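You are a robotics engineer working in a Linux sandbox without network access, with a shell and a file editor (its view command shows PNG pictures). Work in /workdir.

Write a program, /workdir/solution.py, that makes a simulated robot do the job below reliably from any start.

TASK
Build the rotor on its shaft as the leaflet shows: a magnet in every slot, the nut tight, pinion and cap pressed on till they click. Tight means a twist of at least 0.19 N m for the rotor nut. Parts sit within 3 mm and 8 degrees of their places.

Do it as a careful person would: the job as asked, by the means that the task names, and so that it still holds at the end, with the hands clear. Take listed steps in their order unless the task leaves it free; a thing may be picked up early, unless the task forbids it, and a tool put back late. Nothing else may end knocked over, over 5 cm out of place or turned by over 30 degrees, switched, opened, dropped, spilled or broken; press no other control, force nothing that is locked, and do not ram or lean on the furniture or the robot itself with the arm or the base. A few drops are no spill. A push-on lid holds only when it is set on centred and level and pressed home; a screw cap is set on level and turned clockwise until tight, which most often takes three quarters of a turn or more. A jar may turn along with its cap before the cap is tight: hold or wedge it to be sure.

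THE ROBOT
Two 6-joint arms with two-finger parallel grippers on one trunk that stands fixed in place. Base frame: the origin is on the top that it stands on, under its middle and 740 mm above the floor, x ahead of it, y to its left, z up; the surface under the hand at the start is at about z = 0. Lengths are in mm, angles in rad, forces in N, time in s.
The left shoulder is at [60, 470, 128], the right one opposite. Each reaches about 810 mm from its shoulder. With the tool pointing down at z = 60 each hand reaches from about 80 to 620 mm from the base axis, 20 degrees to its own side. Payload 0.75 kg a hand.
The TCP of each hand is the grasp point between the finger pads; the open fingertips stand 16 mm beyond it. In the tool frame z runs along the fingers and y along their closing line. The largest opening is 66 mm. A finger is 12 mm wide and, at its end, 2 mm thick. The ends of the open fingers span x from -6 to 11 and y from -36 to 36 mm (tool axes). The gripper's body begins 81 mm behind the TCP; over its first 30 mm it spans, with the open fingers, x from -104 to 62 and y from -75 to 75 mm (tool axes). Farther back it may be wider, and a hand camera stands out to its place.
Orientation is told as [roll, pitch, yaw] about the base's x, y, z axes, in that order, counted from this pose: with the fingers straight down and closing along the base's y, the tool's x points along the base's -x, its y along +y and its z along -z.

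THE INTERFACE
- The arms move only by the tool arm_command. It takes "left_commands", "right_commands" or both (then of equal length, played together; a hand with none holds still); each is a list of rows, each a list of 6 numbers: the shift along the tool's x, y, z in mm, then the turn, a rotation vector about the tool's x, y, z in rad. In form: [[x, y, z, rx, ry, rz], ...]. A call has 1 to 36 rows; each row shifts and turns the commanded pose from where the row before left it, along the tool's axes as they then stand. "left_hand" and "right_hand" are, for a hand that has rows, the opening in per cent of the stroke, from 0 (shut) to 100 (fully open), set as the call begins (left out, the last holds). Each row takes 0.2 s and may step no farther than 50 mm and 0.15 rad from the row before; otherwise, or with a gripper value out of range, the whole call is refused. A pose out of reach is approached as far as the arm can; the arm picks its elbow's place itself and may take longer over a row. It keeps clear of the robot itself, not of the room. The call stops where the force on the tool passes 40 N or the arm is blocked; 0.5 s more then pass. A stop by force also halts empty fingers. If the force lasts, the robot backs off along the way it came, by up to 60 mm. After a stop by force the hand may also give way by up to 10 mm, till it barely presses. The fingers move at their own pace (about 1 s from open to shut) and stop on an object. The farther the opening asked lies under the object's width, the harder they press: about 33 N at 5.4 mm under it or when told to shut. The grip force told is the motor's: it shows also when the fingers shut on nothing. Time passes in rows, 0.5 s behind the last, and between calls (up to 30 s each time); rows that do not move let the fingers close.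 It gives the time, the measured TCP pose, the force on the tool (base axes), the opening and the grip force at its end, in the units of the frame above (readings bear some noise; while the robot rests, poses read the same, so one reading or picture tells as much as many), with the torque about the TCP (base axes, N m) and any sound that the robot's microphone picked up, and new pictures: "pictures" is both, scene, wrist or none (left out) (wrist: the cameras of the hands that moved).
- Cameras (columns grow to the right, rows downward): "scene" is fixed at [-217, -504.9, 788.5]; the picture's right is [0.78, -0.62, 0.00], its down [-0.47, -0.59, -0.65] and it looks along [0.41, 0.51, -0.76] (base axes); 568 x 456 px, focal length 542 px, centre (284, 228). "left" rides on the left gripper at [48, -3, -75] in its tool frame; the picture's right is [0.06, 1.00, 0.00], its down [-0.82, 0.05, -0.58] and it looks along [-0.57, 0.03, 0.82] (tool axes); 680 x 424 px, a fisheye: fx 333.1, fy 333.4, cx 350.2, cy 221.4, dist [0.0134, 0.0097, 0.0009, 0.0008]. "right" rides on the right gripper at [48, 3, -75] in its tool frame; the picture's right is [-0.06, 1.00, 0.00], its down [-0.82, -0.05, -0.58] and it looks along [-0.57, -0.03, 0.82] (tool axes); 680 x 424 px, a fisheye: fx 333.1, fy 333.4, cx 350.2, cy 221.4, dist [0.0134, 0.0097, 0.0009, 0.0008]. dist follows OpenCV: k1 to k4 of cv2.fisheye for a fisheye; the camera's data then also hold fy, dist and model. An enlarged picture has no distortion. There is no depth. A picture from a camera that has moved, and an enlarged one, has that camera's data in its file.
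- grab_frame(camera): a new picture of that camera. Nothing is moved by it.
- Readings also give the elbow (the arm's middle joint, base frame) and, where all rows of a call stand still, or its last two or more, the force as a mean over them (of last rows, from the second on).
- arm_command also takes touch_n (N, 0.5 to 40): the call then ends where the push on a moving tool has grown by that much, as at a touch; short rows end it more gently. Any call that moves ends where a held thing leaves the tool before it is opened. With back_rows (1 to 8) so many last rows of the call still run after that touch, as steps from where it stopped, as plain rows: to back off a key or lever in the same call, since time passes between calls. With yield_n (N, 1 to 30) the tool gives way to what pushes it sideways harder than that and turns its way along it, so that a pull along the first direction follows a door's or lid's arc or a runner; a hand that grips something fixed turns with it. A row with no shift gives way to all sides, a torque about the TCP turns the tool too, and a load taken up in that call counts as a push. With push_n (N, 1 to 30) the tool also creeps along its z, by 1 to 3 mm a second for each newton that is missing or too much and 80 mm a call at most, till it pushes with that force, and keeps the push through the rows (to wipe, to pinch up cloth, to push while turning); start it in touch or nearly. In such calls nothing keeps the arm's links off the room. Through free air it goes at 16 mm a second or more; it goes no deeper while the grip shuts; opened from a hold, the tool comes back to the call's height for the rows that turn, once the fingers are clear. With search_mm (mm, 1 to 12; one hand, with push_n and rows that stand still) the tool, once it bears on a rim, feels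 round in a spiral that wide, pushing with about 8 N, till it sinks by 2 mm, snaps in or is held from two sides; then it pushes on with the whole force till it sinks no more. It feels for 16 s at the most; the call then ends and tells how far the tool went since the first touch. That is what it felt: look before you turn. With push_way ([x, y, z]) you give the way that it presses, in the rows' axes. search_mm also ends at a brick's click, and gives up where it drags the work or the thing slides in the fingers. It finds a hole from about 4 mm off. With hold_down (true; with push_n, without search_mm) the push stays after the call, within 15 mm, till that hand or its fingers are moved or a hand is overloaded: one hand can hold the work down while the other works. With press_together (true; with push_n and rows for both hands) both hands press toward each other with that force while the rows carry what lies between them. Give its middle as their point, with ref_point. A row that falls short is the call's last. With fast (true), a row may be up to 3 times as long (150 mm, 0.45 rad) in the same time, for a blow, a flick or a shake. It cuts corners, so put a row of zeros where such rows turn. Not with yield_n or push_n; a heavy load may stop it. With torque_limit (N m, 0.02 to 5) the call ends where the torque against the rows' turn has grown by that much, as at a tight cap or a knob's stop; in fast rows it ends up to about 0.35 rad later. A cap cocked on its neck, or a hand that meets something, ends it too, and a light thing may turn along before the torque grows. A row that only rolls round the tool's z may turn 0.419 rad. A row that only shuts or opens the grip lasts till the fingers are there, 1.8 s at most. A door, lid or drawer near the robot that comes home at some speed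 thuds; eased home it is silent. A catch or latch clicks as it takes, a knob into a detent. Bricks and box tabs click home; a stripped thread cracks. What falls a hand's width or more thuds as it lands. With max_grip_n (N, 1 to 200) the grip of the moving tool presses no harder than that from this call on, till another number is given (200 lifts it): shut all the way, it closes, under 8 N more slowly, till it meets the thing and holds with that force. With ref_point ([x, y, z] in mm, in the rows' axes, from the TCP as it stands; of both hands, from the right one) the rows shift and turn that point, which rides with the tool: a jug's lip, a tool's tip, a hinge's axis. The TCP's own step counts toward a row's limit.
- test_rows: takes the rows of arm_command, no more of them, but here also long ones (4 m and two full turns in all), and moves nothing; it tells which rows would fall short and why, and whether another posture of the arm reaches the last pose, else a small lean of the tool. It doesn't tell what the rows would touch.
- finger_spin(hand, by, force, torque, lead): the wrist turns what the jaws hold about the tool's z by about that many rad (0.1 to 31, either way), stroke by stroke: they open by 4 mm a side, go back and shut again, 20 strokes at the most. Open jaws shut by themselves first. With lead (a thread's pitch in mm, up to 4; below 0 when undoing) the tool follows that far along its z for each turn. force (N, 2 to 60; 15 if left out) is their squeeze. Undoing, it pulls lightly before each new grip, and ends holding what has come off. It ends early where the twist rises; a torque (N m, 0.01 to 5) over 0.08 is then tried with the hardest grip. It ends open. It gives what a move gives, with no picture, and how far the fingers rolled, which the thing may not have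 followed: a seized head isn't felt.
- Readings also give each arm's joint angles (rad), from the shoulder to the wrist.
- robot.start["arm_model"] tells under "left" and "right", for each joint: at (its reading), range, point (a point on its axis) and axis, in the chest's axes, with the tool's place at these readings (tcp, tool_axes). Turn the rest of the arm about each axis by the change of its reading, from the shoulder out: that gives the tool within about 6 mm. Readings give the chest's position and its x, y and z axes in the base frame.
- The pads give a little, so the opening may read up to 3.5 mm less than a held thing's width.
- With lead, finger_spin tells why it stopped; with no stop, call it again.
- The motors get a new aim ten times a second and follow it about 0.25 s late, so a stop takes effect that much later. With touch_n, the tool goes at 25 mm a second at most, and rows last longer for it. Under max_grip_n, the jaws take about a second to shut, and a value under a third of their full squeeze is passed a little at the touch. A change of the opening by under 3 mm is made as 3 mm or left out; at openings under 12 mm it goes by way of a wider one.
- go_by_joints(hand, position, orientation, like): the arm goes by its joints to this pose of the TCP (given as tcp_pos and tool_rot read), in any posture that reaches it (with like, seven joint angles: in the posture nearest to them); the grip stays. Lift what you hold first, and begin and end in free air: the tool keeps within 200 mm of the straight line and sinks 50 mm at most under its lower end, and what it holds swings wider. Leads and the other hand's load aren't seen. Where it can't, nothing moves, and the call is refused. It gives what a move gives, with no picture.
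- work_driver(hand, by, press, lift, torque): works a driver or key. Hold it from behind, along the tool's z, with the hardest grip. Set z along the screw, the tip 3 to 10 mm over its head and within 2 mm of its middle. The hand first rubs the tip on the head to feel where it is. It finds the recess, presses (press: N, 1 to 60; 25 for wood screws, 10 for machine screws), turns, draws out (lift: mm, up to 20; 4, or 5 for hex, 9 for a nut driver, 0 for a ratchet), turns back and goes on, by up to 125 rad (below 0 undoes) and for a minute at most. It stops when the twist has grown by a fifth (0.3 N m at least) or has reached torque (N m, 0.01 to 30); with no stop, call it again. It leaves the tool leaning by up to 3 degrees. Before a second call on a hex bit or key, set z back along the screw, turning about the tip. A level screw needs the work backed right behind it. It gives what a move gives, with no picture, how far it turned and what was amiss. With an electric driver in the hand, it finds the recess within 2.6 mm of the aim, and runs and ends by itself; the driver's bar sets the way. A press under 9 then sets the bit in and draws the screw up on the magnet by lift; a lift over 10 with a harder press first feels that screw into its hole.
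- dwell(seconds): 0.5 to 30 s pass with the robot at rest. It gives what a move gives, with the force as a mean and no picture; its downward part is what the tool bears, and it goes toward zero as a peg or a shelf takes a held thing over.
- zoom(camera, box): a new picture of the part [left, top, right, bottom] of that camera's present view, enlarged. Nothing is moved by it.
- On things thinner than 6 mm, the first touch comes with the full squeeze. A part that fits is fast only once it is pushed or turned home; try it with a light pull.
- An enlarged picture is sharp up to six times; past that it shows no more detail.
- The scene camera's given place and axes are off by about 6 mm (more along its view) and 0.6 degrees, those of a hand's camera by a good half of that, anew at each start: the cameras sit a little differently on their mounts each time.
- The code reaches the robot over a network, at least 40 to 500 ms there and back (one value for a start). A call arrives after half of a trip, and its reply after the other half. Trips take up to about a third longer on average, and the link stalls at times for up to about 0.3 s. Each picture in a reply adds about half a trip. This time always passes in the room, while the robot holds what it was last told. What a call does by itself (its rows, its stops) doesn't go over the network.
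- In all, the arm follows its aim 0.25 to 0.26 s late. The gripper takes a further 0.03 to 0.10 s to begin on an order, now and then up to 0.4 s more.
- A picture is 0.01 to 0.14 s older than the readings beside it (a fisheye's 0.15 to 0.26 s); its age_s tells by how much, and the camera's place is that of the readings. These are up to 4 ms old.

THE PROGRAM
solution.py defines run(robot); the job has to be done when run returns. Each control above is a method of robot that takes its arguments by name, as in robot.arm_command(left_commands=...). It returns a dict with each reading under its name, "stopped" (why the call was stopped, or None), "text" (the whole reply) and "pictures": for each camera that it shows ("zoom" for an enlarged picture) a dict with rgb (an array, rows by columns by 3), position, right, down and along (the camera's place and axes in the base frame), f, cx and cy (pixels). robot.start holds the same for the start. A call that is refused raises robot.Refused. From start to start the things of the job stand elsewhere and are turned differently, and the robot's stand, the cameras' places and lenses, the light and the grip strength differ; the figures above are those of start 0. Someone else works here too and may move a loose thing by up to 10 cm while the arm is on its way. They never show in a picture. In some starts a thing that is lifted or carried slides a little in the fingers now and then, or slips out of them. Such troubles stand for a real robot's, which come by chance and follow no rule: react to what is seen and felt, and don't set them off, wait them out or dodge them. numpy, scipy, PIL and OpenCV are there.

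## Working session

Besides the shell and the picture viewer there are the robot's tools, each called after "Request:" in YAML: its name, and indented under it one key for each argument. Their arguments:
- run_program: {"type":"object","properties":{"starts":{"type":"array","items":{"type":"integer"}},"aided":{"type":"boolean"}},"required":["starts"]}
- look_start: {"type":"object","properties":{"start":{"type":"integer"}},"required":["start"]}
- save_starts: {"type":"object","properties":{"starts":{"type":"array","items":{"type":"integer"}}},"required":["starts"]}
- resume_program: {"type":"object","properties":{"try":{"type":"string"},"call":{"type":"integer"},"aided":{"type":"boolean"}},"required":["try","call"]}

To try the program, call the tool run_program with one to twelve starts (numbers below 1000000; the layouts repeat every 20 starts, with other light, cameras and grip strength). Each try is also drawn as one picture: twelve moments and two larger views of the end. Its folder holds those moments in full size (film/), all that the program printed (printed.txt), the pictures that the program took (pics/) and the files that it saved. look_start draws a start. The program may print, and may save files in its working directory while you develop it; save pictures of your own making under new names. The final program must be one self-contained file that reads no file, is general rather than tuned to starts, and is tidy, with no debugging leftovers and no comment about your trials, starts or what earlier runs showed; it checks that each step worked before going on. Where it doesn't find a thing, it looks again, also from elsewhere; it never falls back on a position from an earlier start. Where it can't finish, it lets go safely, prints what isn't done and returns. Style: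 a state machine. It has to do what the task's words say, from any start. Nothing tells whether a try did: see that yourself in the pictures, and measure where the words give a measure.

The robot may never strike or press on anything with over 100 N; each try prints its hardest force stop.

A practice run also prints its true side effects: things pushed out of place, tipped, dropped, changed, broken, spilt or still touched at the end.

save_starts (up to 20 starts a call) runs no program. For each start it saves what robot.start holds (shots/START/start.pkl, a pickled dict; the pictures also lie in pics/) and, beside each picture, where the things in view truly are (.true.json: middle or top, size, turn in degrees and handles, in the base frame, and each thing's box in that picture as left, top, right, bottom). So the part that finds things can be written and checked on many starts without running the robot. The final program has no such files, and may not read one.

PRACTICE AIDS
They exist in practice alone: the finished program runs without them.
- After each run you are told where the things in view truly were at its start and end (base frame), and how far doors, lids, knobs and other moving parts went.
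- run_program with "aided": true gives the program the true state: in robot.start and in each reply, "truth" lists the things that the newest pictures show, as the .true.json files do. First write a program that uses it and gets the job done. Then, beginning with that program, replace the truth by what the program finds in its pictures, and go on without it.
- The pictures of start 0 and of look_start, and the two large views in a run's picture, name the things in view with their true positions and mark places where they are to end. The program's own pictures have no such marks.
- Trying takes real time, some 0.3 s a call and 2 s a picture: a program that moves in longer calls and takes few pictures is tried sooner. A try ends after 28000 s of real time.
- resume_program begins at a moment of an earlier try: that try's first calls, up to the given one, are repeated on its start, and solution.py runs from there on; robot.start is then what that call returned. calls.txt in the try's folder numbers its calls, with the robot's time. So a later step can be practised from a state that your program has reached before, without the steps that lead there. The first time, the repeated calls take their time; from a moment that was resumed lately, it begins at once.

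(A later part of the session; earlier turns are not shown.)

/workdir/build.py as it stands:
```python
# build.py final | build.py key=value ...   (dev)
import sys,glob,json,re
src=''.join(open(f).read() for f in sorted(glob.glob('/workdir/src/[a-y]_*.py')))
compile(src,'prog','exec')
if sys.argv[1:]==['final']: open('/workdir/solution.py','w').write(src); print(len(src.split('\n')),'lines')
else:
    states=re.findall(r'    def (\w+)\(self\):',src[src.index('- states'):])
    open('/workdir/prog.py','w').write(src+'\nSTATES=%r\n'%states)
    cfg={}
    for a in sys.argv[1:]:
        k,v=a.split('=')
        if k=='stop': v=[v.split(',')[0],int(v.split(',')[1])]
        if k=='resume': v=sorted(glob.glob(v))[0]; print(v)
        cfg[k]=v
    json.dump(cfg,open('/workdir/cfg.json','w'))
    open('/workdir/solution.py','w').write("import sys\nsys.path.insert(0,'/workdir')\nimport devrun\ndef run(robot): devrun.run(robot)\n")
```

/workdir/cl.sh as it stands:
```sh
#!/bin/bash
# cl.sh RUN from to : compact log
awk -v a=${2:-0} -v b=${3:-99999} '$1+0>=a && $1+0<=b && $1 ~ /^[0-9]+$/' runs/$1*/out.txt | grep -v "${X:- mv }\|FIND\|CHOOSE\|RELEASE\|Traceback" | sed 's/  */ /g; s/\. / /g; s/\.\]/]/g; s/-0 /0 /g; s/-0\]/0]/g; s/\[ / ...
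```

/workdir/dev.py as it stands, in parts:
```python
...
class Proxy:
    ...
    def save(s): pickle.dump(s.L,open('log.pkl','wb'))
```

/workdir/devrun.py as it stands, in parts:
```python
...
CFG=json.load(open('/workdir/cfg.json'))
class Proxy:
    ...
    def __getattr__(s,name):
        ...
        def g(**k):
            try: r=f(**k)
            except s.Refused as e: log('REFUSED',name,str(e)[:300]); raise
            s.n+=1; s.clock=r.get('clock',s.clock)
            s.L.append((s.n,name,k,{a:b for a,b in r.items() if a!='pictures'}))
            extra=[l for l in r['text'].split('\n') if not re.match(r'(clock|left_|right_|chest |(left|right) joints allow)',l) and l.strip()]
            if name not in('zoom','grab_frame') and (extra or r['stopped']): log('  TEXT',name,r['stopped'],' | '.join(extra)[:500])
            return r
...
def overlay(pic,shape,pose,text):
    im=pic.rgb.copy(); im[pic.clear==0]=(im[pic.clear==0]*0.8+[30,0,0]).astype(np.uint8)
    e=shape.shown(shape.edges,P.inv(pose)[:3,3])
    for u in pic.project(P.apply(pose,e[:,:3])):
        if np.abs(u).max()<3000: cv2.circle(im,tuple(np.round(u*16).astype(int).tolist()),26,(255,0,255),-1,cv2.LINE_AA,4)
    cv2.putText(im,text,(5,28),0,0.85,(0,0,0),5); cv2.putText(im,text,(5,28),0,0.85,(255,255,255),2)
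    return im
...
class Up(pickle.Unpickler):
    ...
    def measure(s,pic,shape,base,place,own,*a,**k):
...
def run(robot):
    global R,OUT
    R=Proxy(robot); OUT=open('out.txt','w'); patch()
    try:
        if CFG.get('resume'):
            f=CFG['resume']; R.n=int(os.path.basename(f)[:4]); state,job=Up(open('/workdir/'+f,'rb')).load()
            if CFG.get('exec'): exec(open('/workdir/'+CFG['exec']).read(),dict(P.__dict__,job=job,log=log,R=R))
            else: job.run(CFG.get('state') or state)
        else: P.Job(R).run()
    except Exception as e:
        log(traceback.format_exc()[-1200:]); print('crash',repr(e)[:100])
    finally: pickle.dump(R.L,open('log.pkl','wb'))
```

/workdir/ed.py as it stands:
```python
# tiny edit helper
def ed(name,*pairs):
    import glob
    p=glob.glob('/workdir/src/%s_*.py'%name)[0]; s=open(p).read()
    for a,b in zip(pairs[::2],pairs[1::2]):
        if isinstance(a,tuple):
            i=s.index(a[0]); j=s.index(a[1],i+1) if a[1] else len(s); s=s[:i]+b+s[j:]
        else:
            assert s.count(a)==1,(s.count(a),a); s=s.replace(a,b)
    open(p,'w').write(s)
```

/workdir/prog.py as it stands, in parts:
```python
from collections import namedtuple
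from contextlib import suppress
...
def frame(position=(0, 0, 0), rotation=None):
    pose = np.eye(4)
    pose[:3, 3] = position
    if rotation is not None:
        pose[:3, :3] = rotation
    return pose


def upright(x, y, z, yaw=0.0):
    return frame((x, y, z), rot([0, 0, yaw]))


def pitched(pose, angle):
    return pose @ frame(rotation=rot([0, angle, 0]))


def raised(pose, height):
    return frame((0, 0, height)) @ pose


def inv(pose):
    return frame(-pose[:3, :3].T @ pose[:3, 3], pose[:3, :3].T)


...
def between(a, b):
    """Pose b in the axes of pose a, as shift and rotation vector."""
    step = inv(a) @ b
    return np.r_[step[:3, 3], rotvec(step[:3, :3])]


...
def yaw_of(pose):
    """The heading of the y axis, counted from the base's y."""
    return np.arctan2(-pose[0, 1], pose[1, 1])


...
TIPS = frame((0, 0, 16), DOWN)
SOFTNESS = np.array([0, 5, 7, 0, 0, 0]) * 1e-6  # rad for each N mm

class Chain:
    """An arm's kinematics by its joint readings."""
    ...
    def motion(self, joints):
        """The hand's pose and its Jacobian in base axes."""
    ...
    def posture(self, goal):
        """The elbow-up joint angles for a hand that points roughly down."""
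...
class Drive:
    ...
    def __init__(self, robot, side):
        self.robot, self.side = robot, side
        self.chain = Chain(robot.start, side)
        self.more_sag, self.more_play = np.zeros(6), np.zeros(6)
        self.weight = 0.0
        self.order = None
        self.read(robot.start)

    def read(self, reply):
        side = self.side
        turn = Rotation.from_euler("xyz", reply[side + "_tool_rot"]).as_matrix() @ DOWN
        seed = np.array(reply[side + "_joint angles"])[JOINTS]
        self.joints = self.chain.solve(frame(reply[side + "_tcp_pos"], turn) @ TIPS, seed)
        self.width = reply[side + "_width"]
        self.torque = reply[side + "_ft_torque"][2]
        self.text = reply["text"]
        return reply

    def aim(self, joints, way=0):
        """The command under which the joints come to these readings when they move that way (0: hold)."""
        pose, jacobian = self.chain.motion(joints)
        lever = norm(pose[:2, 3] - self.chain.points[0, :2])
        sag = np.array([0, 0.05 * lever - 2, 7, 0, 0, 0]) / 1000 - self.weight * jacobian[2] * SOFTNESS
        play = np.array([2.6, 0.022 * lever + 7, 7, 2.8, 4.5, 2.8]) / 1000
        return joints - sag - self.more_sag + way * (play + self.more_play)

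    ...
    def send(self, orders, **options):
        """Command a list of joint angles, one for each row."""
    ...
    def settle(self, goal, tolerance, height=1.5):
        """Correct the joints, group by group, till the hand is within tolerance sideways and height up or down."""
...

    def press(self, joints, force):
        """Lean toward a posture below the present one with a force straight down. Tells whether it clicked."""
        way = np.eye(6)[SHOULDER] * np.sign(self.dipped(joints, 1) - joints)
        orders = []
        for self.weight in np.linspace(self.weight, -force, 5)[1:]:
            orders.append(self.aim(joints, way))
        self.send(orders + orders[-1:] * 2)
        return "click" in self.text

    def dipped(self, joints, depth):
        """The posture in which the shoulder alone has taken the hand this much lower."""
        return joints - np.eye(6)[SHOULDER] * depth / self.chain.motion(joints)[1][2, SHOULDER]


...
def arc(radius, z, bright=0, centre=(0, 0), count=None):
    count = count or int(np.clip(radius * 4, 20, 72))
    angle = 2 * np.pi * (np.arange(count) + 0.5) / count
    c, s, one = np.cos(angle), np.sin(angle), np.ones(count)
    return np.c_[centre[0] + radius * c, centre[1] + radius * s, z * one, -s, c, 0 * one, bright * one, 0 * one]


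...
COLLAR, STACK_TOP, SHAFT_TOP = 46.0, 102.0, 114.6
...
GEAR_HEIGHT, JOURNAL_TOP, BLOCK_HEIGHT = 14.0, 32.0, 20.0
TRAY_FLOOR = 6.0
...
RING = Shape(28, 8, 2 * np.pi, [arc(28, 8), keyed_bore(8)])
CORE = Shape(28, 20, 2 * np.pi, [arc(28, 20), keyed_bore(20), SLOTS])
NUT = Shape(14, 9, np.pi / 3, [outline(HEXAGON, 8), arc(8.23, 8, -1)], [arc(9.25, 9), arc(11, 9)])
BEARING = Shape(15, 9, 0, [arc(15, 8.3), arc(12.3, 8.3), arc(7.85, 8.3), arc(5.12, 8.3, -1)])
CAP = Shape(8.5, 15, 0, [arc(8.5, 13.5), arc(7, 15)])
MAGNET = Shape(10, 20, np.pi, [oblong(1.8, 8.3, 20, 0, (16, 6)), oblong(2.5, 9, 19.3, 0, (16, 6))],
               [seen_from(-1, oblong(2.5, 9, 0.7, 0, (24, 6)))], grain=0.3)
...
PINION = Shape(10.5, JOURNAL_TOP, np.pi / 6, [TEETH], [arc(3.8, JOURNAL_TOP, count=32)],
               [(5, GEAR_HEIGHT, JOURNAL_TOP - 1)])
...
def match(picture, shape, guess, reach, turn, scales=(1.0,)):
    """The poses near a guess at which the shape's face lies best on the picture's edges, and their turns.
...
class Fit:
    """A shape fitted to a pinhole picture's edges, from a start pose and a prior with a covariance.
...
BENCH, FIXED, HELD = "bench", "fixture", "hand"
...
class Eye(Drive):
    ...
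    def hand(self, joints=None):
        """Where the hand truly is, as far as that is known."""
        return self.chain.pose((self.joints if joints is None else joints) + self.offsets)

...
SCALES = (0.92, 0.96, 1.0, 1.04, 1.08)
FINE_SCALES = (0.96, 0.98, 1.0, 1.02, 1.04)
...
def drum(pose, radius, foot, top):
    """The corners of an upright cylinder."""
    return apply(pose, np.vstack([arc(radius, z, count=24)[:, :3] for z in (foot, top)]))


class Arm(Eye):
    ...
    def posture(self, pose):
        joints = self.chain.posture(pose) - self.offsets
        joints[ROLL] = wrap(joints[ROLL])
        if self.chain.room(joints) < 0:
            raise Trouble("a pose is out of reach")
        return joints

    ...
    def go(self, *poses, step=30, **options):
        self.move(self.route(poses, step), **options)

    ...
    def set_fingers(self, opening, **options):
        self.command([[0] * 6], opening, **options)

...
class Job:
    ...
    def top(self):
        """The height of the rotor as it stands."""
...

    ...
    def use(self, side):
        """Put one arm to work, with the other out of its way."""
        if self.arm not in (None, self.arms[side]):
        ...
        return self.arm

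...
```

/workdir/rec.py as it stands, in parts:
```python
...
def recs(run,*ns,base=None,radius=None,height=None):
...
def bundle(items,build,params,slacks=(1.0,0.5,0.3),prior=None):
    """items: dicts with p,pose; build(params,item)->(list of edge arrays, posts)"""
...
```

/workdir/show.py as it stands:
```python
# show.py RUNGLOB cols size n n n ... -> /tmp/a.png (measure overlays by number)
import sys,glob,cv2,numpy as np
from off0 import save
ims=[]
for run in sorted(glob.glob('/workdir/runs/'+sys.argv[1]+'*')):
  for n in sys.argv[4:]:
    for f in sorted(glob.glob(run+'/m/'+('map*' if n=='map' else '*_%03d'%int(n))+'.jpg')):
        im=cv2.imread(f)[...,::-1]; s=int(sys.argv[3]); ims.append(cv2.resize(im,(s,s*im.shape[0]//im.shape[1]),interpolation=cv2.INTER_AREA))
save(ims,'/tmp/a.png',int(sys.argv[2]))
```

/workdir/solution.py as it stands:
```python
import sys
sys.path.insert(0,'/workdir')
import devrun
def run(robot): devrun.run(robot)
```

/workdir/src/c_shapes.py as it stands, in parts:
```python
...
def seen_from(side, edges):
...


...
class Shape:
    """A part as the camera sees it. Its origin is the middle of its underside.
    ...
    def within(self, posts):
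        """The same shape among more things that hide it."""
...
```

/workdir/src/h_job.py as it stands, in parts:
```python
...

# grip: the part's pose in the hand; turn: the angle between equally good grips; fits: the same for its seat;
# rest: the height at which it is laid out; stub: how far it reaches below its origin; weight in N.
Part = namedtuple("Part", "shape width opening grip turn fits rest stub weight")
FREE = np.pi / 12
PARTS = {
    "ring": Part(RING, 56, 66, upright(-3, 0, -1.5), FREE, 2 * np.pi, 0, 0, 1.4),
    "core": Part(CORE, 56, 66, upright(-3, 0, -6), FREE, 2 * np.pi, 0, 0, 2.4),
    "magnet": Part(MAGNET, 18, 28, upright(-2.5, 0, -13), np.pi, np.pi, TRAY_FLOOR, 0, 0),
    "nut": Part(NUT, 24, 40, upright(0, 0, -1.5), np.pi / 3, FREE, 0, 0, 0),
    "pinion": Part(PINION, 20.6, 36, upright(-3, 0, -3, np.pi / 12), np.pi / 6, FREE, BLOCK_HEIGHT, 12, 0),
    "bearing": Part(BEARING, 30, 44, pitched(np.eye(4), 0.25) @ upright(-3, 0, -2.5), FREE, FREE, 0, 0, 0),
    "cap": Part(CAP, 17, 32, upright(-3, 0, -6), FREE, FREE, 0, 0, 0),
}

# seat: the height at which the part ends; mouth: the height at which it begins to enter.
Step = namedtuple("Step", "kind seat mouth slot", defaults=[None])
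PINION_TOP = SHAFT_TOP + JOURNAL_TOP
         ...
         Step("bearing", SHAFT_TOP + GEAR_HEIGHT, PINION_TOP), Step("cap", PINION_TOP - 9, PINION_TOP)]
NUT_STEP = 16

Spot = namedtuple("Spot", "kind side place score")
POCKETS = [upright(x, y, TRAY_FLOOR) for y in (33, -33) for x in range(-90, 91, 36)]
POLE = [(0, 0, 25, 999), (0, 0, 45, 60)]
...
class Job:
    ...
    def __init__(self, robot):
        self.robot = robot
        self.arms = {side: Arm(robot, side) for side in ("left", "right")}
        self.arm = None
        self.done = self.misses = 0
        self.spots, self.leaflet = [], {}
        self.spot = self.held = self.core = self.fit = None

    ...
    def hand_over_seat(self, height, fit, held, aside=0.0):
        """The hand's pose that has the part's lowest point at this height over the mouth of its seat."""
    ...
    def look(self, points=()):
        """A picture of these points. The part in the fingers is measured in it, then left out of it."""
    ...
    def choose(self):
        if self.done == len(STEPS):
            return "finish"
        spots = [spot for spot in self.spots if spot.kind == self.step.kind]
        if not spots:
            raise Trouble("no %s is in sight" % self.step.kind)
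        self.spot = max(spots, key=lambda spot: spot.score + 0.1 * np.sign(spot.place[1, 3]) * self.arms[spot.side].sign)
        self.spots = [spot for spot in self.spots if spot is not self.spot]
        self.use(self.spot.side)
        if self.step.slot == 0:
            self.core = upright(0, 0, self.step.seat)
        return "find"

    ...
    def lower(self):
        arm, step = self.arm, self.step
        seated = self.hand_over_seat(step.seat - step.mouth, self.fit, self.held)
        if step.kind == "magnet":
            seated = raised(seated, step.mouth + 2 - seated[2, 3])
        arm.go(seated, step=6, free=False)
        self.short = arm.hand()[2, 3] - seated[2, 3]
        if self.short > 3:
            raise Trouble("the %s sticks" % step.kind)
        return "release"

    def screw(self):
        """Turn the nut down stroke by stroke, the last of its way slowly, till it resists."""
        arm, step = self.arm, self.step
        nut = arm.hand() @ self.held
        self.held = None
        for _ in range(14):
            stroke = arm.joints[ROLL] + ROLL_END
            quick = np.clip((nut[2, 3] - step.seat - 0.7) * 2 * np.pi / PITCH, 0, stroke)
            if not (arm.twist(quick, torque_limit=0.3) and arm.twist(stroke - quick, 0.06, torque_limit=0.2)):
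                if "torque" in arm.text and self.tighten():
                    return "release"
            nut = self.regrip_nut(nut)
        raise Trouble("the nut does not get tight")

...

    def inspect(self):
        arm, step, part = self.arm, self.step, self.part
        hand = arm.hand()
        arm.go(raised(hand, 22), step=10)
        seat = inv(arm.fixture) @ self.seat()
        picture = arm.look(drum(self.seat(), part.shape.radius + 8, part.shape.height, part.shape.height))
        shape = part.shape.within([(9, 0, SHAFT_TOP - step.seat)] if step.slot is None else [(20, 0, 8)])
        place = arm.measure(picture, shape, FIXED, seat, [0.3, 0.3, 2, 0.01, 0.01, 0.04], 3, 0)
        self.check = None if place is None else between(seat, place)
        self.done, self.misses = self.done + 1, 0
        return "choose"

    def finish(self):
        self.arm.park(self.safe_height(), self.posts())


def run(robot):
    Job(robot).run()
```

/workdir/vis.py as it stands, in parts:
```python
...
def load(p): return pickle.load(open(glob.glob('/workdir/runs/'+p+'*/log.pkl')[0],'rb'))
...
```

```bash
cd /workdir && W=200 ./cl.sh 026; tail -5 runs/026*/out.txt | grep -v '^ *[0-9]'
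```

```text
 466 0.0 ENTER 17 pinion
 470 897.6 see 001 r hand r10.5 q0.97 v0.67 s0 hand[0 0 0 0 0 0] own[0 0 0 0 0.1 -0.3]
 470 897.6 see 002 r fixture r59 q1.00 v0.58 s7 hand[0.4 0.4 -0.5 -4.4 1.3 1.5] own[0 0 0 -0.1 -0.1 0 ]
 471 900.2 = miss [0.03 0.57]
 471 900.2 = sunk 6.591
 471 900.2 entered rel [-1.1 0 5.4] tilt [-21 5 10] w 19.2 [-3.9, -16.3, -6.5] [0.31, -0.16, -0.02]
 472 901.9 lowered rel [-0.7 0.1 1.1] tilt [-2 1 0] w 19.2 [4.3, 14.4, 6.4] [-0.36, 0.16, 0.05]
 473 903.7 press 5 rel [-0.8 0.4 0.5] tilt [0 0 1] w 19.2 [2.8, 9.5, 19.1] [-0.52, 0.13, 0.02]
 474 905.5 TEXT arm_command None heard: snap
 474 905.5 press 10 rel [-0.9 -0.1 -1.4] tilt [-1 3 1] w 19.2 [-0.3, 2.8, 18.9] [-0.15, -0.02, 0.01]
 475 907.2 press 15 rel [-1.2 -0.8 -4.8] tilt [-6 4 3] w 19.2 [2.0, 6.5, 24.2] [-0.27, -0.06, 0.04]
 476 908.9 TEXT arm_command stopped in row 6 (right hand): the force on the tool passed its limit at 40 N (the readings are from after the stop); the commanded pose is now the measured one stops so fa
 476 908.9 press 20 rel [-1.2 -1.1 -4.4] tilt [-5 1 2] w 19.2 [0.6, 0.8, 1.2] [-0.19, 0.04, 0.06]
 477 910.0 TEXT go_by_joints stopped (right hand): the force on the tool passed its limit at 40 N (the readings are from after the stop); the commanded pose is now the measured one stops so far: 2, th
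 478 911.8 TEXT arm_command None stops so far: 2, the hardest at 40 N
 478 911.8 press 25 rel [-1.1 -0.8 -4.4] tilt [-10 3 3] w 19.2 [-5.9, -22.2, -3.5] [0.25, -0.25, -0.02]
 479 913.5 TEXT arm_command None stops so far: 2, the hardest at 40 N
 479 913.5 press 30 rel [-1 -0.7 -4.5] tilt [-9 5 5] w 19.2 [-3.1, -5.8, 9.5] [-0.04, -0.27, -0.06]
 480 915.5 TEXT arm_command None stops so far: 2, the hardest at 40 N
 480 915.5 eased rel [1 4.1 4 ] tilt [14 -4 -1] w 19.2 [-3.4, -13.9, -23.9] [0.32, -0.09, -0.01]
 481 916.3 TEXT go_by_joints None stops so far: 2, the hardest at 40 N
 481 916.3 anchored rel [1.1 4.3 3.8] tilt [14 -2 -1] w 19.2 [2.7, 9.6, 2.7] [0.1, 0.15, 0.04]
 482 916.3 see 003 r hand r10.5 q0.64 v0.66 s29 FAIL
 482 916.3 see 004 r hand r10.5 q0.94 v0.69 s2 hand[0 0 0 0 0 0] own[-2.5 0 -2.4 3.5 45.1 16.8]
 482 916.3 see 005 r fixture r59 q0.71 v0.58 s0 hand[0 -0.1 -0.1 0.3 0.1 -0.1] own[0 0 0 0 0 0]
 482 916.3 looked rel [0.6 2.1 1.1] tilt [-29 12 16] w 19.2 None None
 483 917.6 TEXT arm_command None stops so far: 2, the hardest at 40 N
 483 917.6 INSPECT 17 pinion
 484 919.5 TEXT arm_command None stops so far: 2, the hardest at 40 N
 485 919.5 see 006 r fixture r10.5 q0.98 v1.00 s1 hand[0.1 -0.2 0.1 -0.1 -0.5 -0.4] own[0 0 -0.1 1.2 3.8 19.5]
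 485 919.5 = check [0.04 0.04 -0.14 0 0 0.02]
 486 925.7 TEXT arm_command None stops so far: 2, the hardest at 40 N
 487 930.8 TEXT arm_command None stops so far: 2, the hardest at 40 N
 488 930.8 see 007 l bench r15 q0.81 v1.00 s1 hand[0.3 -0.5 -1.1 -4 -3.3 5.2] own[4.7 5.7 0 0.9 -0.4 0 ]
 488 930.8 PICK 18 bearing
 489 933.9 TEXT arm_command None stops so far: 2, the hardest at 40 N
 490 935.5 TEXT arm_command None stops so far: 2, the hardest at 40 N
 491 937.0 TEXT arm_command None stops so far: 2, the hardest at 40 N
 492 938.0 TEXT arm_command None stops so far: 2, the hardest at 40 N
 493 940.4 TEXT arm_command None stops so far: 2, the hardest at 40 N
 494 940.4 see 008 l hand r15 q0.87 v0.86 s5 hand[0 0 0 0 0 0] own[0.6 0 0.5 0.8 -2.6 -8.2]
 494 940.4 CARRY 18 bearing
 495 946.6 TEXT arm_command None stops so far: 2, the hardest at 40 N
 496 946.6 see 009 l hand r15 q0.87 v0.86 s0 hand[0 0 0 0 0 0] own[0 0 0 0.3 -1.3 -2.6]
 496 946.6 see 010 l fixture r59 q1.00 v0.36 s3 hand[-0.2 -1.1 1.1 9.5 -2.1 -10 ] own[0 0 0 0 0 0]
 496 946.6 stop
```

```bash
cd /workdir
python3 - <<'EOF'
from ed import ed
ed('b','np.array([0, 5, 7, 0, 0, 0]) * 1e-6','np.array([0, 3.8, 4.4, 0, 0, 0]) * 1e-6',
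'        self.weight = 0.0\n','        self.weight, self.clicks = 0.0, 0\n',
'''        self.text = reply["text"]
''','''        self.text = reply["text"]
        self.clicks += len(re.findall(r"heard:.*(?:snap|click)", self.text))
''',
('    def press(self','    def dipped('),'''    def press(self, joints, force):
        """Push straight down in a posture with a force that rises and falls again."""
        way = np.sign(self.dipped(joints, 1) - joints)
        yielding = self.chain.motion(joints)[1][2] * SOFTNESS
        ramp = [self.aim(joints, way) - share * force * yielding for share in (0, 0.3, 0.6, 0.8, 1, 1, 1, 1, 0.5)]
        self.send(ramp + [self.aim(joints)] * 2)

''')
ed('a','from collections import','import re\nfrom collections import')
ed('h',('# grip: the part','# seat: the height'),'''# grip: the part's pose in the hand; turn: the angle between equally good grips; fits: the same for its seat;
# rest: the height at which it is laid out; stub: how far it reaches below its origin; weight: its load in N;
# push: the fingers' opening for pressing on it, and the height of the face that they press on.
Part = namedtuple("Part", "shape width opening grip turn fits rest stub weight push")
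FREE = np.pi / 12
PARTS = {
    "ring": Part(RING, 56, 66, upright(-3, 0, -1.5), FREE, 2 * np.pi, 0, 0, 2.0, (30, 8)),
    "core": Part(CORE, 56, 66, upright(-3, 0, -6), FREE, 2 * np.pi, 0, 0, 3.4, (26, 20)),
    "magnet": Part(MAGNET, 18, 28, upright(-2.5, 0, -13), np.pi, np.pi, TRAY_FLOOR, 0, 0, (6, 20)),
    "nut": Part(NUT, 24, 40, upright(0, 0, -1.5), np.pi / 3, FREE, 0, 0, 0, None),
    "pinion": Part(PINION, 20.6, 36, upright(-3, 0, -3, np.pi / 12), np.pi / 6, FREE, BLOCK_HEIGHT, 12, 0, (13.5, 14)),
    "bearing": Part(BEARING, 30, 44, pitched(np.eye(4), 0.25) @ upright(-3, 0, -2.5), FREE, FREE, 0, 0, 0, (20, 9)),
    "cap": Part(CAP, 17, 32, upright(-3, 0, -6), FREE, FREE, 0, 0, 0, (0, 15)),
}

''',
'''        seated = self.hand_over_seat(step.seat - step.mouth, self.fit, self.held)
''','''        seated = self.hand_over_seat(step.seat - step.mouth - self.part.stub, self.fit, self.held)
''')
ed('h',('        if self.short > 3:','    def screw('),'''        return "release"

''',
('    def inspect(','    def finish('),'''    def inspect(self):
        """See how the part sits."""
        arm, step, part = self.arm, self.step, self.part
        arm.go(raised(arm.hand(), 22), step=10)
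        seat = inv(arm.fixture) @ self.seat()
        picture = arm.look(drum(self.seat(), part.shape.radius + 8, 0, part.shape.height))
        shape = part.shape.within([(9, 0, SHAFT_TOP - step.seat)] if step.slot is None else [(20, 0, 8)])
        place = arm.measure(picture, shape, FIXED, seat, [0.3, 0.3, 2, 0.01, 0.01, 0.04], 3,
                            np.pi if part.fits == FREE else 0, SCALES)
        self.check = None if place is None else between(seat, place)
        if step.kind in CLICKING and not arm.clicks and self.presses < len(FORCES):
            return "press"
        self.done, self.misses, self.presses = self.done + 1, 0, 0
        return "choose"

    def press(self):
        """Press the part home with the fingertips, harder each time, till it clicks."""
        arm = self.arm
        opening, height = self.part.push
        touch = raised(self.seat(), height)
        touch = upright(*touch[:3, 3], yaw_of(arm.hand())) @ frame((3.3, 0, 0))
        clear = raised(touch, self.part.shape.height - height + 8)
        arm.go(raised(arm.hand(), max(clear[2, 3] - arm.hand()[2, 3], 0)), clear, step=10)
        arm.set_fingers(opening)
        arm.settle(arm.posture(clear), 0.6, 2)
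        arm.go(raised(touch, 4), step=6)
        arm.settle(arm.posture(raised(touch, 4)), 0.6, 2)
        joints = arm.dipped(arm.joints, arm.hand()[2, 3] - touch[2, 3])
        while self.presses < len(FORCES) and not arm.clicks:
            arm.press(joints, FORCES[self.presses])
            self.presses += 1
            self.note = (self.presses, between(touch, arm.hand()).round(2))
        return "inspect"

''','self.done = self.misses = 0','self.done = self.misses = self.presses = 0',
'NUT_STEP = 16\n','NUT_STEP = 16\nCLICKING = ("pinion", "cap")\nFORCES = (10, 17, 24, 34)\n',
'''        self.use(self.spot.side)
''','''        self.use(self.spot.side).clicks = 0
''')
ed('b','''        self.chain = Chain(robot.start, side)
''','''        self.chain = Chain(robot.start, side)
''')
s=open('devrun.py').read()
s=s.replace("(clock|left_|right_|chest |(left|right) joints allow)","(clock|left_|right_|chest |stops so far|(left|right) joints allow)")
s=s.replace("""            if CFG.get('exec'):""","""            for o in (job,*job.arms.values()):
                for k,v in eval(open('/workdir/defaults.txt').read()).items(): o.__dict__.setdefault(k,v)
            if CFG.get('exec'):""")
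open('devrun.py','w').write(s)
open('defaults.txt','w').write("dict(clicks=0,presses=0)")
EOF
python3 build.py resume=runs/026_start21/ck/0496*
```

```text
runs/026_start21/ck/0496_enter_18.pkl
```

Request:
resume_program:
  try: "026_start21"
  call: 496

```text
start 21: the program ran to its end; ended at 1067 s after 80 calls; force stops 2, the hardest at 40 N; side effects: ipm bearing is still touched; picture: runs/027_start21/film.png
truly, at the start (base frame, mm): brass end ring middle [40.0, 95.0, 4.0], turned -160.0 degrees; brass end ring middle [41.0, 322.0, 4.0], turned 154.0 degrees; slotted rotor core middle [153.0, 143.0, 10.0], turned -172.0 degrees; slotted rotor core middle [251.0, 319.0, 10.0], turned -179.0 degrees; rotor magnet middle [63.0, -90.0, 16.0], turned -81.0 degrees; rotor magnet middle [68.0, -126.0, 16.0], turned -81.0 degrees; rotor magnet middle [73.0, -161.0, 16.0], turned -81.0 degrees; rotor magnet middle [79.0, -197.0, 16.0], turned -81.0 degrees; rotor magnet middle [84.0, -233.0, 16.0], turned -81.0 degrees; rotor magnet middle [89.0, -268.0, 16.0], turned -81.0 degrees; rotor magnet middle [128.0, -80.0, 16.0], turned -81.0 degrees; rotor magnet middle [133.0, -116.0, 16.0], turned -81.0 degrees; rotor magnet middle [138.0, -152.0, 16.0], turned -81.0 degrees; rotor magnet middle [144.0, -187.0, 16.0], turned -81.0 degrees; rotor magnet middle [149.0, -223.0, 16.0], turned -81.0 degrees; rotor magnet middle [154.0, -259.0, 16.0], turned -81.0 degrees
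truly, at the end (base frame, mm): brass end ring middle [201.0, 40.0, 98.0], turned 180.0 degrees; brass end ring middle [200.0, 40.0, 50.0], turned 179.0 degrees; slotted rotor core middle [201.0, 40.0, 64.0], turned -179.0 degrees; slotted rotor core middle [201.0, 40.0, 84.0], turned 179.0 degrees; pinion bearing middle [203.0, 42.0, 160.0], turned -56.0 degrees; rotor nut middle [200.0, 40.0, 107.0], turned 96.0 degrees; sun pinion middle [200.0, 40.0, 124.0], turned -149.0 degrees; retaining cap middle [210.0, -228.0, 8.0], turned -116.0 degrees; rotor shaft middle [200.0, 40.0, 63.0], turned -180.0 degrees; pinion block middle [275.0, -87.0, 10.0], turned -85.0 degrees; leaflet middle [459.0, -66.0, 133.0], turned -102.0 degrees; magnet comb middle [108.0, -174.0, 6.0], turned -81.0 degrees
crash Trouble('the bearing does not enter')
```

```bash
cd /workdir && W=200 ./cl.sh 027; tail -5 runs/027*/out.txt | grep -v '^ *[0-9]'
```

```text
 496 0.0 ENTER 18 bearing
 501 953.4 see 001 l hand r15 q0.87 v0.86 s0 hand[0 0 0 0 0 0] own[0 0 0 0.4 -1 -3.6]
 501 953.4 see 002 l fixture r59 q0.98 v0.68 s0 hand[0.3 -0.1 0 -0.1 0 -0.7] own[0 0 0 0 0 0]
 503 957.5 = miss [-0.06 0.11]
 503 957.5 = sunk 1.516
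 503 957.5 CARRY 18 bearing
 505 959.9 see 003 l hand r15 q0.87 v0.86 s0 hand[0 0 0 0 0 0] own[0 0 -0.1 0 -0.6 0 ]
 505 959.9 see 004 l fixture r59 q1.00 v0.36 s0 hand[0 -0.2 -0.3 0.4 0.1 -0.4] own[0 0 0 0 0 0]
 505 959.9 ENTER 18 bearing
 509 965.2 see 005 l hand r15 q0.89 v0.86 s0 hand[0 0 0 0 0 0] own[0 0 0 0.2 -0.5 -1.9]
 509 965.2 see 006 l fixture r59 q0.98 v0.68 s2 hand[0.2 0 0.3 0.3 0.8 0 ] own[0 0 0 0.1 0 0 ]
 511 969.4 = miss [0.03 0.28]
 511 969.4 = sunk -0.148
 511 969.4 CARRY 18 bearing
 513 971.8 see 007 l hand r15 q0.86 v0.86 s0 hand[0 0 0 0 0 0] own[0 0 0 0 -0.8 0.6]
 513 971.8 see 008 l fixture r59 q1.00 v0.37 s1 hand[-0.4 0.1 -0.2 0.7 1.4 0.2] own[0 0 0 0 0 0]
 513 971.8 ENTER 18 bearing
 520 981.8 see 009 l hand r15 q0.87 v0.86 s0 hand[0 0 0 0 0 0] own[0 0 0 0.1 -0.6 -1.1]
 520 981.8 see 010 l fixture r59 q0.97 v0.69 s1 hand[0.3 -0.1 0.2 -0.8 -2.4 -0.1] own[0 0 0 -0.1 0 0 ]
 522 986.0 = miss [-0.08 -0.33]
 522 986.0 = sunk 0.174
 522 986.0 CARRY 18 bearing
 524 988.4 see 011 l hand r15 q0.88 v0.86 s0 hand[0 0 0 0 0 0] own[0.1 0 -0.1 -0.2 0.6 2.6]
 524 988.4 see 012 l fixture r59 q1.00 v0.37 s0 hand[-0.2 0.2 -0.1 0.4 0.8 0.3] own[0 0 0 0 0 0]
 524 988.4 ENTER 18 bearing
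 532 1000.2 see 013 l hand r15 q0.88 v0.86 s0 hand[0 0 0 0 0 0] own[0 0 0 0 0.1 0.2]
 532 1000.2 see 014 l fixture r59 q0.98 v0.69 s0 hand[0.2 0 0.1 -0.4 -1.1 -0.3] own[0 0 0 0 0 0]
 534 1004.3 = miss [0.16 0.01]
 534 1004.3 = sunk 1.605
 534 1004.3 CARRY 18 bearing
 536 1006.8 see 015 l hand r15 q0.88 v0.86 s0 hand[0 0 0 0 0 0] own[0 0 0 -0.1 0.1 1.1]
 536 1006.8 see 016 l fixture r59 q0.98 v0.38 s1 hand[-0.3 -0.3 -1 -0.5 2.1 -0.7] own[0 0 0 0 0 0]
 536 1006.8 ENTER 18 bearing
 545 1019.8 see 017 l hand r15 q0.89 v0.86 s0 hand[0 0 0 0 0 0] own[0 0 0 0.2 0 -2.2]
 545 1019.8 see 018 l fixture r59 q0.74 v0.68 s15 hand[1.2 0 0.6 0.8 0.9 -0.2] own[0 0 0 0.3 0.1 0 ]
 549 1024.7 see 019 l hand r15 q0.90 v0.86 s0 hand[0 0 0 0 0 0] own[0 0 0 0.1 0.1 -1 ]
 549 1024.7 see 020 l fixture r59 q0.84 v0.69 s6 hand[0 -0.1 0.1 0.4 2.1 -0.2] own[0 0 0 0.2 0 0 ]
 551 1028.9 = miss [0.17 0 ]
 551 1028.9 = sunk 0.425
 551 1028.9 CARRY 18 bearing
 553 1031.3 see 021 l hand r15 q0.84 v0.86 s1 hand[0 0 0 0 -0.1 0 ] own[-0.1 0 0.2 -0.1 -2.1 2 ]
 553 1031.3 see 022 l fixture r59 q1.00 v0.37 s2 hand[-0.6 0.1 0.1 0.8 1.6 0.2] own[0 0 0 0 0 0]
 553 1031.3 ENTER 18 bearing
 557 1036.8 see 023 l hand r15 q0.85 v0.86 s0 hand[0 0 0 0 0 0] own[0 0 0 -0.2 -1 1.9]
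 557 1036.8 see 024 l fixture r59 q0.94 v0.69 s12 hand[0 -0.1 0.1 -0.9 -4.8 0 ] own[0 0 0 -0.3 -0.1 0 ]
 559 1040.9 = miss [-0.17 -0.25]
 559 1040.9 = sunk 1.573
 559 1040.9 CARRY 18 bearing
 561 1043.3 see 025 l hand r15 q0.85 v0.86 s0 hand[0 0 0 0 0 0] own[0 0 0 0 -0.8 0.5]
 561 1043.3 see 026 l fixture r59 q1.00 v0.37 s1 hand[-0.2 0.1 0.4 0.2 -0.1 0.5] own[0 0 0 0 0 0]
 561 1043.3 ENTER 18 bearing
 564 1047.2 see 027 l hand r15 q0.87 v0.86 s0 hand[0 0 0 0 0 0] own[0 0 0 0.1 -0.7 -1.3]
 564 1047.2 see 028 l fixture r59 q0.99 v0.68 s1 hand[-0.3 -0.1 -0.2 -0.4 -0.3 -0.2] own[0 0 0 -0.1 0 0 ]
 566 1051.4 = miss [-0.07 0.31]
 566 1051.4 = sunk 0.477
 566 1051.4 CARRY 18 bearing
 568 1053.8 see 029 l hand r15 q0.89 v0.86 s1 hand[0 0 0 0 0 0] own[0.1 0 -0.2 -0.1 1.5 0.2]
 568 1053.8 see 030 l fixture r59 q1.00 v0.40 s0 hand[0.1 0 -0.1 0.1 -0.2 0.5] own[0 0 0 0 0 0]
 568 1053.8 ENTER 18 bearing
 574 1062.4 see 031 l hand r15 q0.87 v0.86 s0 hand[0 0 0 0 0 0] own[0 0 -0.1 0 0.6 0.3]
 574 1062.4 see 032 l fixture r59 q0.98 v0.69 s0 hand[0 0 0.2 -0.2 -1 0.1] own[0 0 0 0 0 0]
 576 1066.5 TROUBLE the bearing does not enter
 576 1066.5 = miss [0.03 0.18]
 576 1066.5 = sunk -0.217
                ~^^^
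  File "/workdir/prog.py", line 1218, in enter
    raise Trouble("the %s does not enter" % self.step.kind)
prog.Trouble: the bearing does not enter
```

```bash
cd /workdir && python3 show.py 027 3 450 1 2 4 13 14 16
```

```text
(no output)
```

View /tmp/a.png

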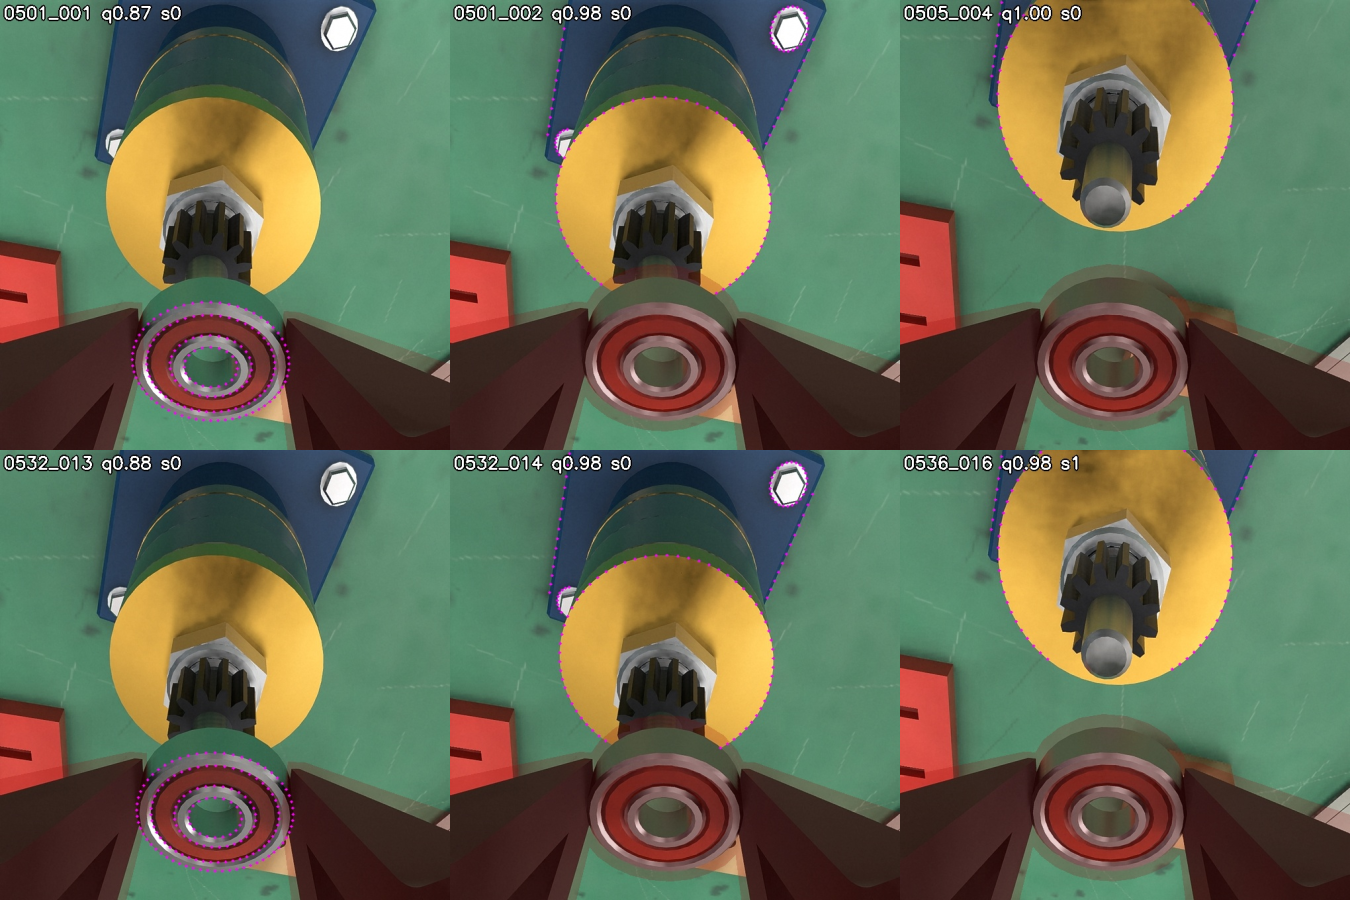

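```bash
cd /workdir && cat rec.py; python3 - <<'EOF'
import pickle,cv2,numpy as np,glob,sys
sys.path.insert(0,'/workdir')
import prog
ims=[]
for f in ['runs/026_start21/m/0488_007.pkl','runs/026_start21/m/0494_008.pkl']:
    d=pickle.load(open(f,'rb')); im=cv2.imdecode(d['png'],1); ims.append(im)
cv2.imwrite('/tmp/a.png',np.hstack(ims)[...,::-1])
EOF
```

```text
# offline: saved measurements
import sys,pickle,glob,time; sys.path.insert(0,'/workdir')
import subprocess
from prog import *
import prog
from off0 import save
from devrun import overlay
np.set_printoptions(suppress=True, precision=2, linewidth=200)
def rec(f):
    d=pickle.load(open(f,'rb')); p=Picture.__new__(Picture); p.__dict__.update(d['pic']); p.rgb=cv2.imdecode(d['png'],1); p.clear=cv2.imdecode(d['clear'],0)
    p.smooth=cv2.GaussianBlur(p.rgb.astype(np.float32),(0,0),0.9); d['p']=p; d['f']=f
    e=Eye.__new__(Eye); e.chain=d['chain']; e.side=d['side']; e.joints=p.joints; e.width=d['width']; e.__dict__.update({k:v.copy() for k,v in d['state'].items()}); d['e']=e
    return d
def recs(run,*ns,base=None,radius=None,height=None):
    for f in sorted(glob.glob('/workdir/runs/%s*/m/*.pkl'%run)):
        if ns and int(f[-7:-4]) not in ns: continue
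        if base or radius or height:
            d=pickle.load(open(f,'rb'))
            if (base and d['base']!=base) or (radius and d['shape'].radius!=radius) or (height and d['shape'].height!=height): continue
        yield rec(f)
def bundle(items,build,params,slacks=(1.0,0.5,0.3),prior=None):
    """items: dicts with p,pose; build(params,item)->(list of edge arrays, posts)"""
    from scipy.optimize import least_squares
    names=list(params); x=np.array([params[k] for k in names],float); poses=[d['pose'] for d in items]
    for slack in slacks:
        obs=[]
        for d,T in zip(items,poses):
            G,posts=build(dict(zip(names,x)),d); E=np.vstack(G); gid=np.concatenate([[i]*len(g) for i,g in enumerate(G)])
            sh=Shape(1,1,0,[E],posts=posts); E2=sh.shown(np.c_[E,np.arange(len(E))],inv(T)[:3,3]); idx=E2[:,8].astype(int); p=d['p']
            px=p.project(apply(T,E2[:,:3])); al=p.project(apply(T,E2[:,:3]+.1*E2[:,3:6]))-px; n=al[:,::-1]*[1,-1]/np.linalg.norm(al,axis=1,keepdims=True)
            sc=p.focal[0]/apply(T,E2[:,:3])[:,2]; reach=np.maximum(slack*sc,1.5)
            use=p.sees(px[:,None]+(reach+2)[:,None,None]*n[:,None]*np.array([[-1],[1]])).all(1)
            off,found=edge_offsets(p,px[use],n[use],E2[use,6],reach[use])
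            obs.append((idx[use][found],(px[use]+off[:,None]*n[use])[found],n[use][found],sc[use][found],gid[idx[use]],found))
        def res(v,split=False):
            R=[]
            for i,(d,T,(idx,px,n,sc,_,_)) in enumerate(zip(items,poses,obs)):
                E=np.vstack(build(dict(zip(names,v[:len(x)])),d)[0]); w=v[len(x)+6*i:len(x)+6*i+6]
                R.append(((px-d['p'].project(apply(T@nudge(w),E[idx,:3])))*n).sum(1)/sc)
            if split: return R
            if prior: R+=[between(d['pose'],T@nudge(v[len(x)+6*i:len(x)+6*i+6]))/prior*0.1 for i,(d,T) in enumerate(zip(items,poses))]
            return np.concatenate(R+[(v[:len(x)]-x)*0.01])
        v0=np.r_[x,np.zeros(6*len(items))]; N=[len(o[0]) for o in obs]; S=np.zeros((len(res(v0)),len(v0)),bool); S[:,:len(x)]=1; a=0
        for i,n in enumerate(N): S[a:a+n,len(x)+6*i:len(x)+6*i+6]=1; a+=n
        if prior:
            for i in range(len(N)): S[a:a+6,len(x)+6*i:len(x)+6*i+6]=1; a+=6
        from scipy.optimize._numdiff import approx_derivative,group_columns
        g=group_columns(S); v=v0
        for it in range(5):
            r=res(v); J=approx_derivative(res,v,method='2-point',abs_step=1e-5,sparsity=(S,g)).toarray(); w=1/(1+(r/(0.25*slack))**2); w[sum(N):]=1
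            H=(J.T*w)@J; v=v-np.linalg.solve(H,J.T@(w*r))
        R=res(v,True); x=v[:len(x)]; poses=[T@nudge(v[len(x)+6*i:len(x)+6*i+6]) for i,T in enumerate(poses)]
    sd=np.sqrt(np.diag(np.linalg.inv(H)))[:len(x)]*0.08
    print(' '.join('%s=%.2f(%.2f)'%t for t in zip(names,x,sd)))
    gid=np.concatenate([o[4] for o in obs]); fo=np.concatenate([o[5] for o in obs]); R=np.concatenate(R)
    print(' | '.join('g%d n%d f%.2f ok%.2f'%(g,(gid==g).sum(),fo[gid==g].mean(),(np.abs(R[gid[fo]==g])<.12).sum()/(gid==g).sum()) for g in np.unique(gid)))
    return dict(zip(names,x)),poses
_F=prog.Fit; FITS=[]
def _Fit(*a): f=_F(*a); FITS.append(f); return f
prog.Fit=_Fit
def redo(d,shape=None,own=None,*a,place=None,**k):
    FITS.clear(); e=d['e']; e.__dict__.update({k:v.copy() for k,v in d['state'].items()}); h=e.hand()
    r=e.measure(d['p'],shape or d['shape'],d['base'],d['place'] if place is None else place,d['own'] if own is None else own,*(a or d['a']),**(k or d['k']))
    f=max(FITS,key=lambda f:f.quality-0.005*f.surprise); f.move=between(h,e.hand()); f.result=r; return f
```

View /tmp/a.png

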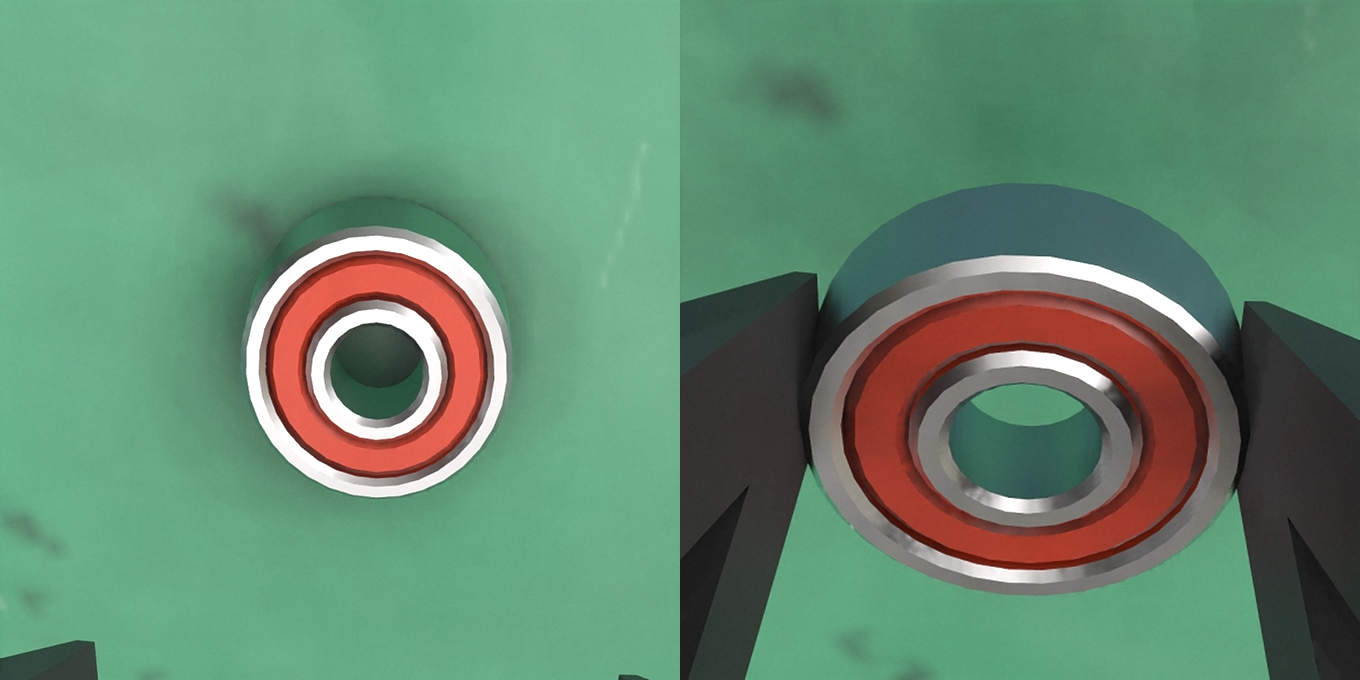

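```bash
cd /workdir && cat > /tmp/b.py <<'EOF'
from rec import *
items=list(recs('026',7,8,9))+list(recs('027',1,13))
def build(p,d):
    return [arc(14.92,p['z0']),arc(p['r1'],9),arc(p['r2'],9),arc(p['r3'],p['z3']),arc(p['r4'],p['z4']),arc(p['r5'],p['z4']),arc(p['r6'],p['z3']),arc(p['r7'],9),arc(p['r8'],9),arc(p['r9'],p['z0']),seen_from(-1,arc(14.92,p['zb'])),seen_from(1,arc(p['r9'],p['zb']))],[]
P0=dict(z0=8.3,r1=14.2,r2=13,r3=12.3,z3=8.3,r4=11.7,z4=8.3,r5=8.4,r6=7.8,r7=7.1,r8=5.8,r9=5.1,zb=0.7)
for d in items:
    # start from outer + bore only
    sh=Shape(15,9,0,[arc(14.92,8.3),arc(5.1,8.3)],[seen_from(-1,arc(14.92,0.7))])
    st=match(d['p'],sh,d['pose'],3,0,FINE_SCALES)
    cov=np.diag(np.square([2,2,2,.01,.01,.01]))
    f=max((Fit(d['p'],sh,d['pose'],cov,s) for s,_ in st),key=lambda f:f.quality); print(f.quality,f.twist); d['pose']=f.pose
x,poses=bundle(items,build,P0,(0.3,0.25,0.2,0.2),prior=[9,9,9,.02,.02,.01])
ims=[]
for d,T in list(zip(items,poses))[:2]:
    print(between(d['pose'],T)); ims.append(overlay(d['p'],Shape(15,9,0,build(x,d)[0]),T,''))
save(ims,'/tmp/a.png',2)
EOF
PYTHONPATH=. python3 /tmp/b.py
```

```text
Traceback (most recent call last):
  File "/tmp/b.py", line 1, in <module>
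    from rec import *
  File "/workdir/rec.py", line 4, in <module>
    from prog import *
  File "/workdir/prog.py", line 5, in <module>
    import cv2
ModuleNotFoundError: No module named 'cv2'
```

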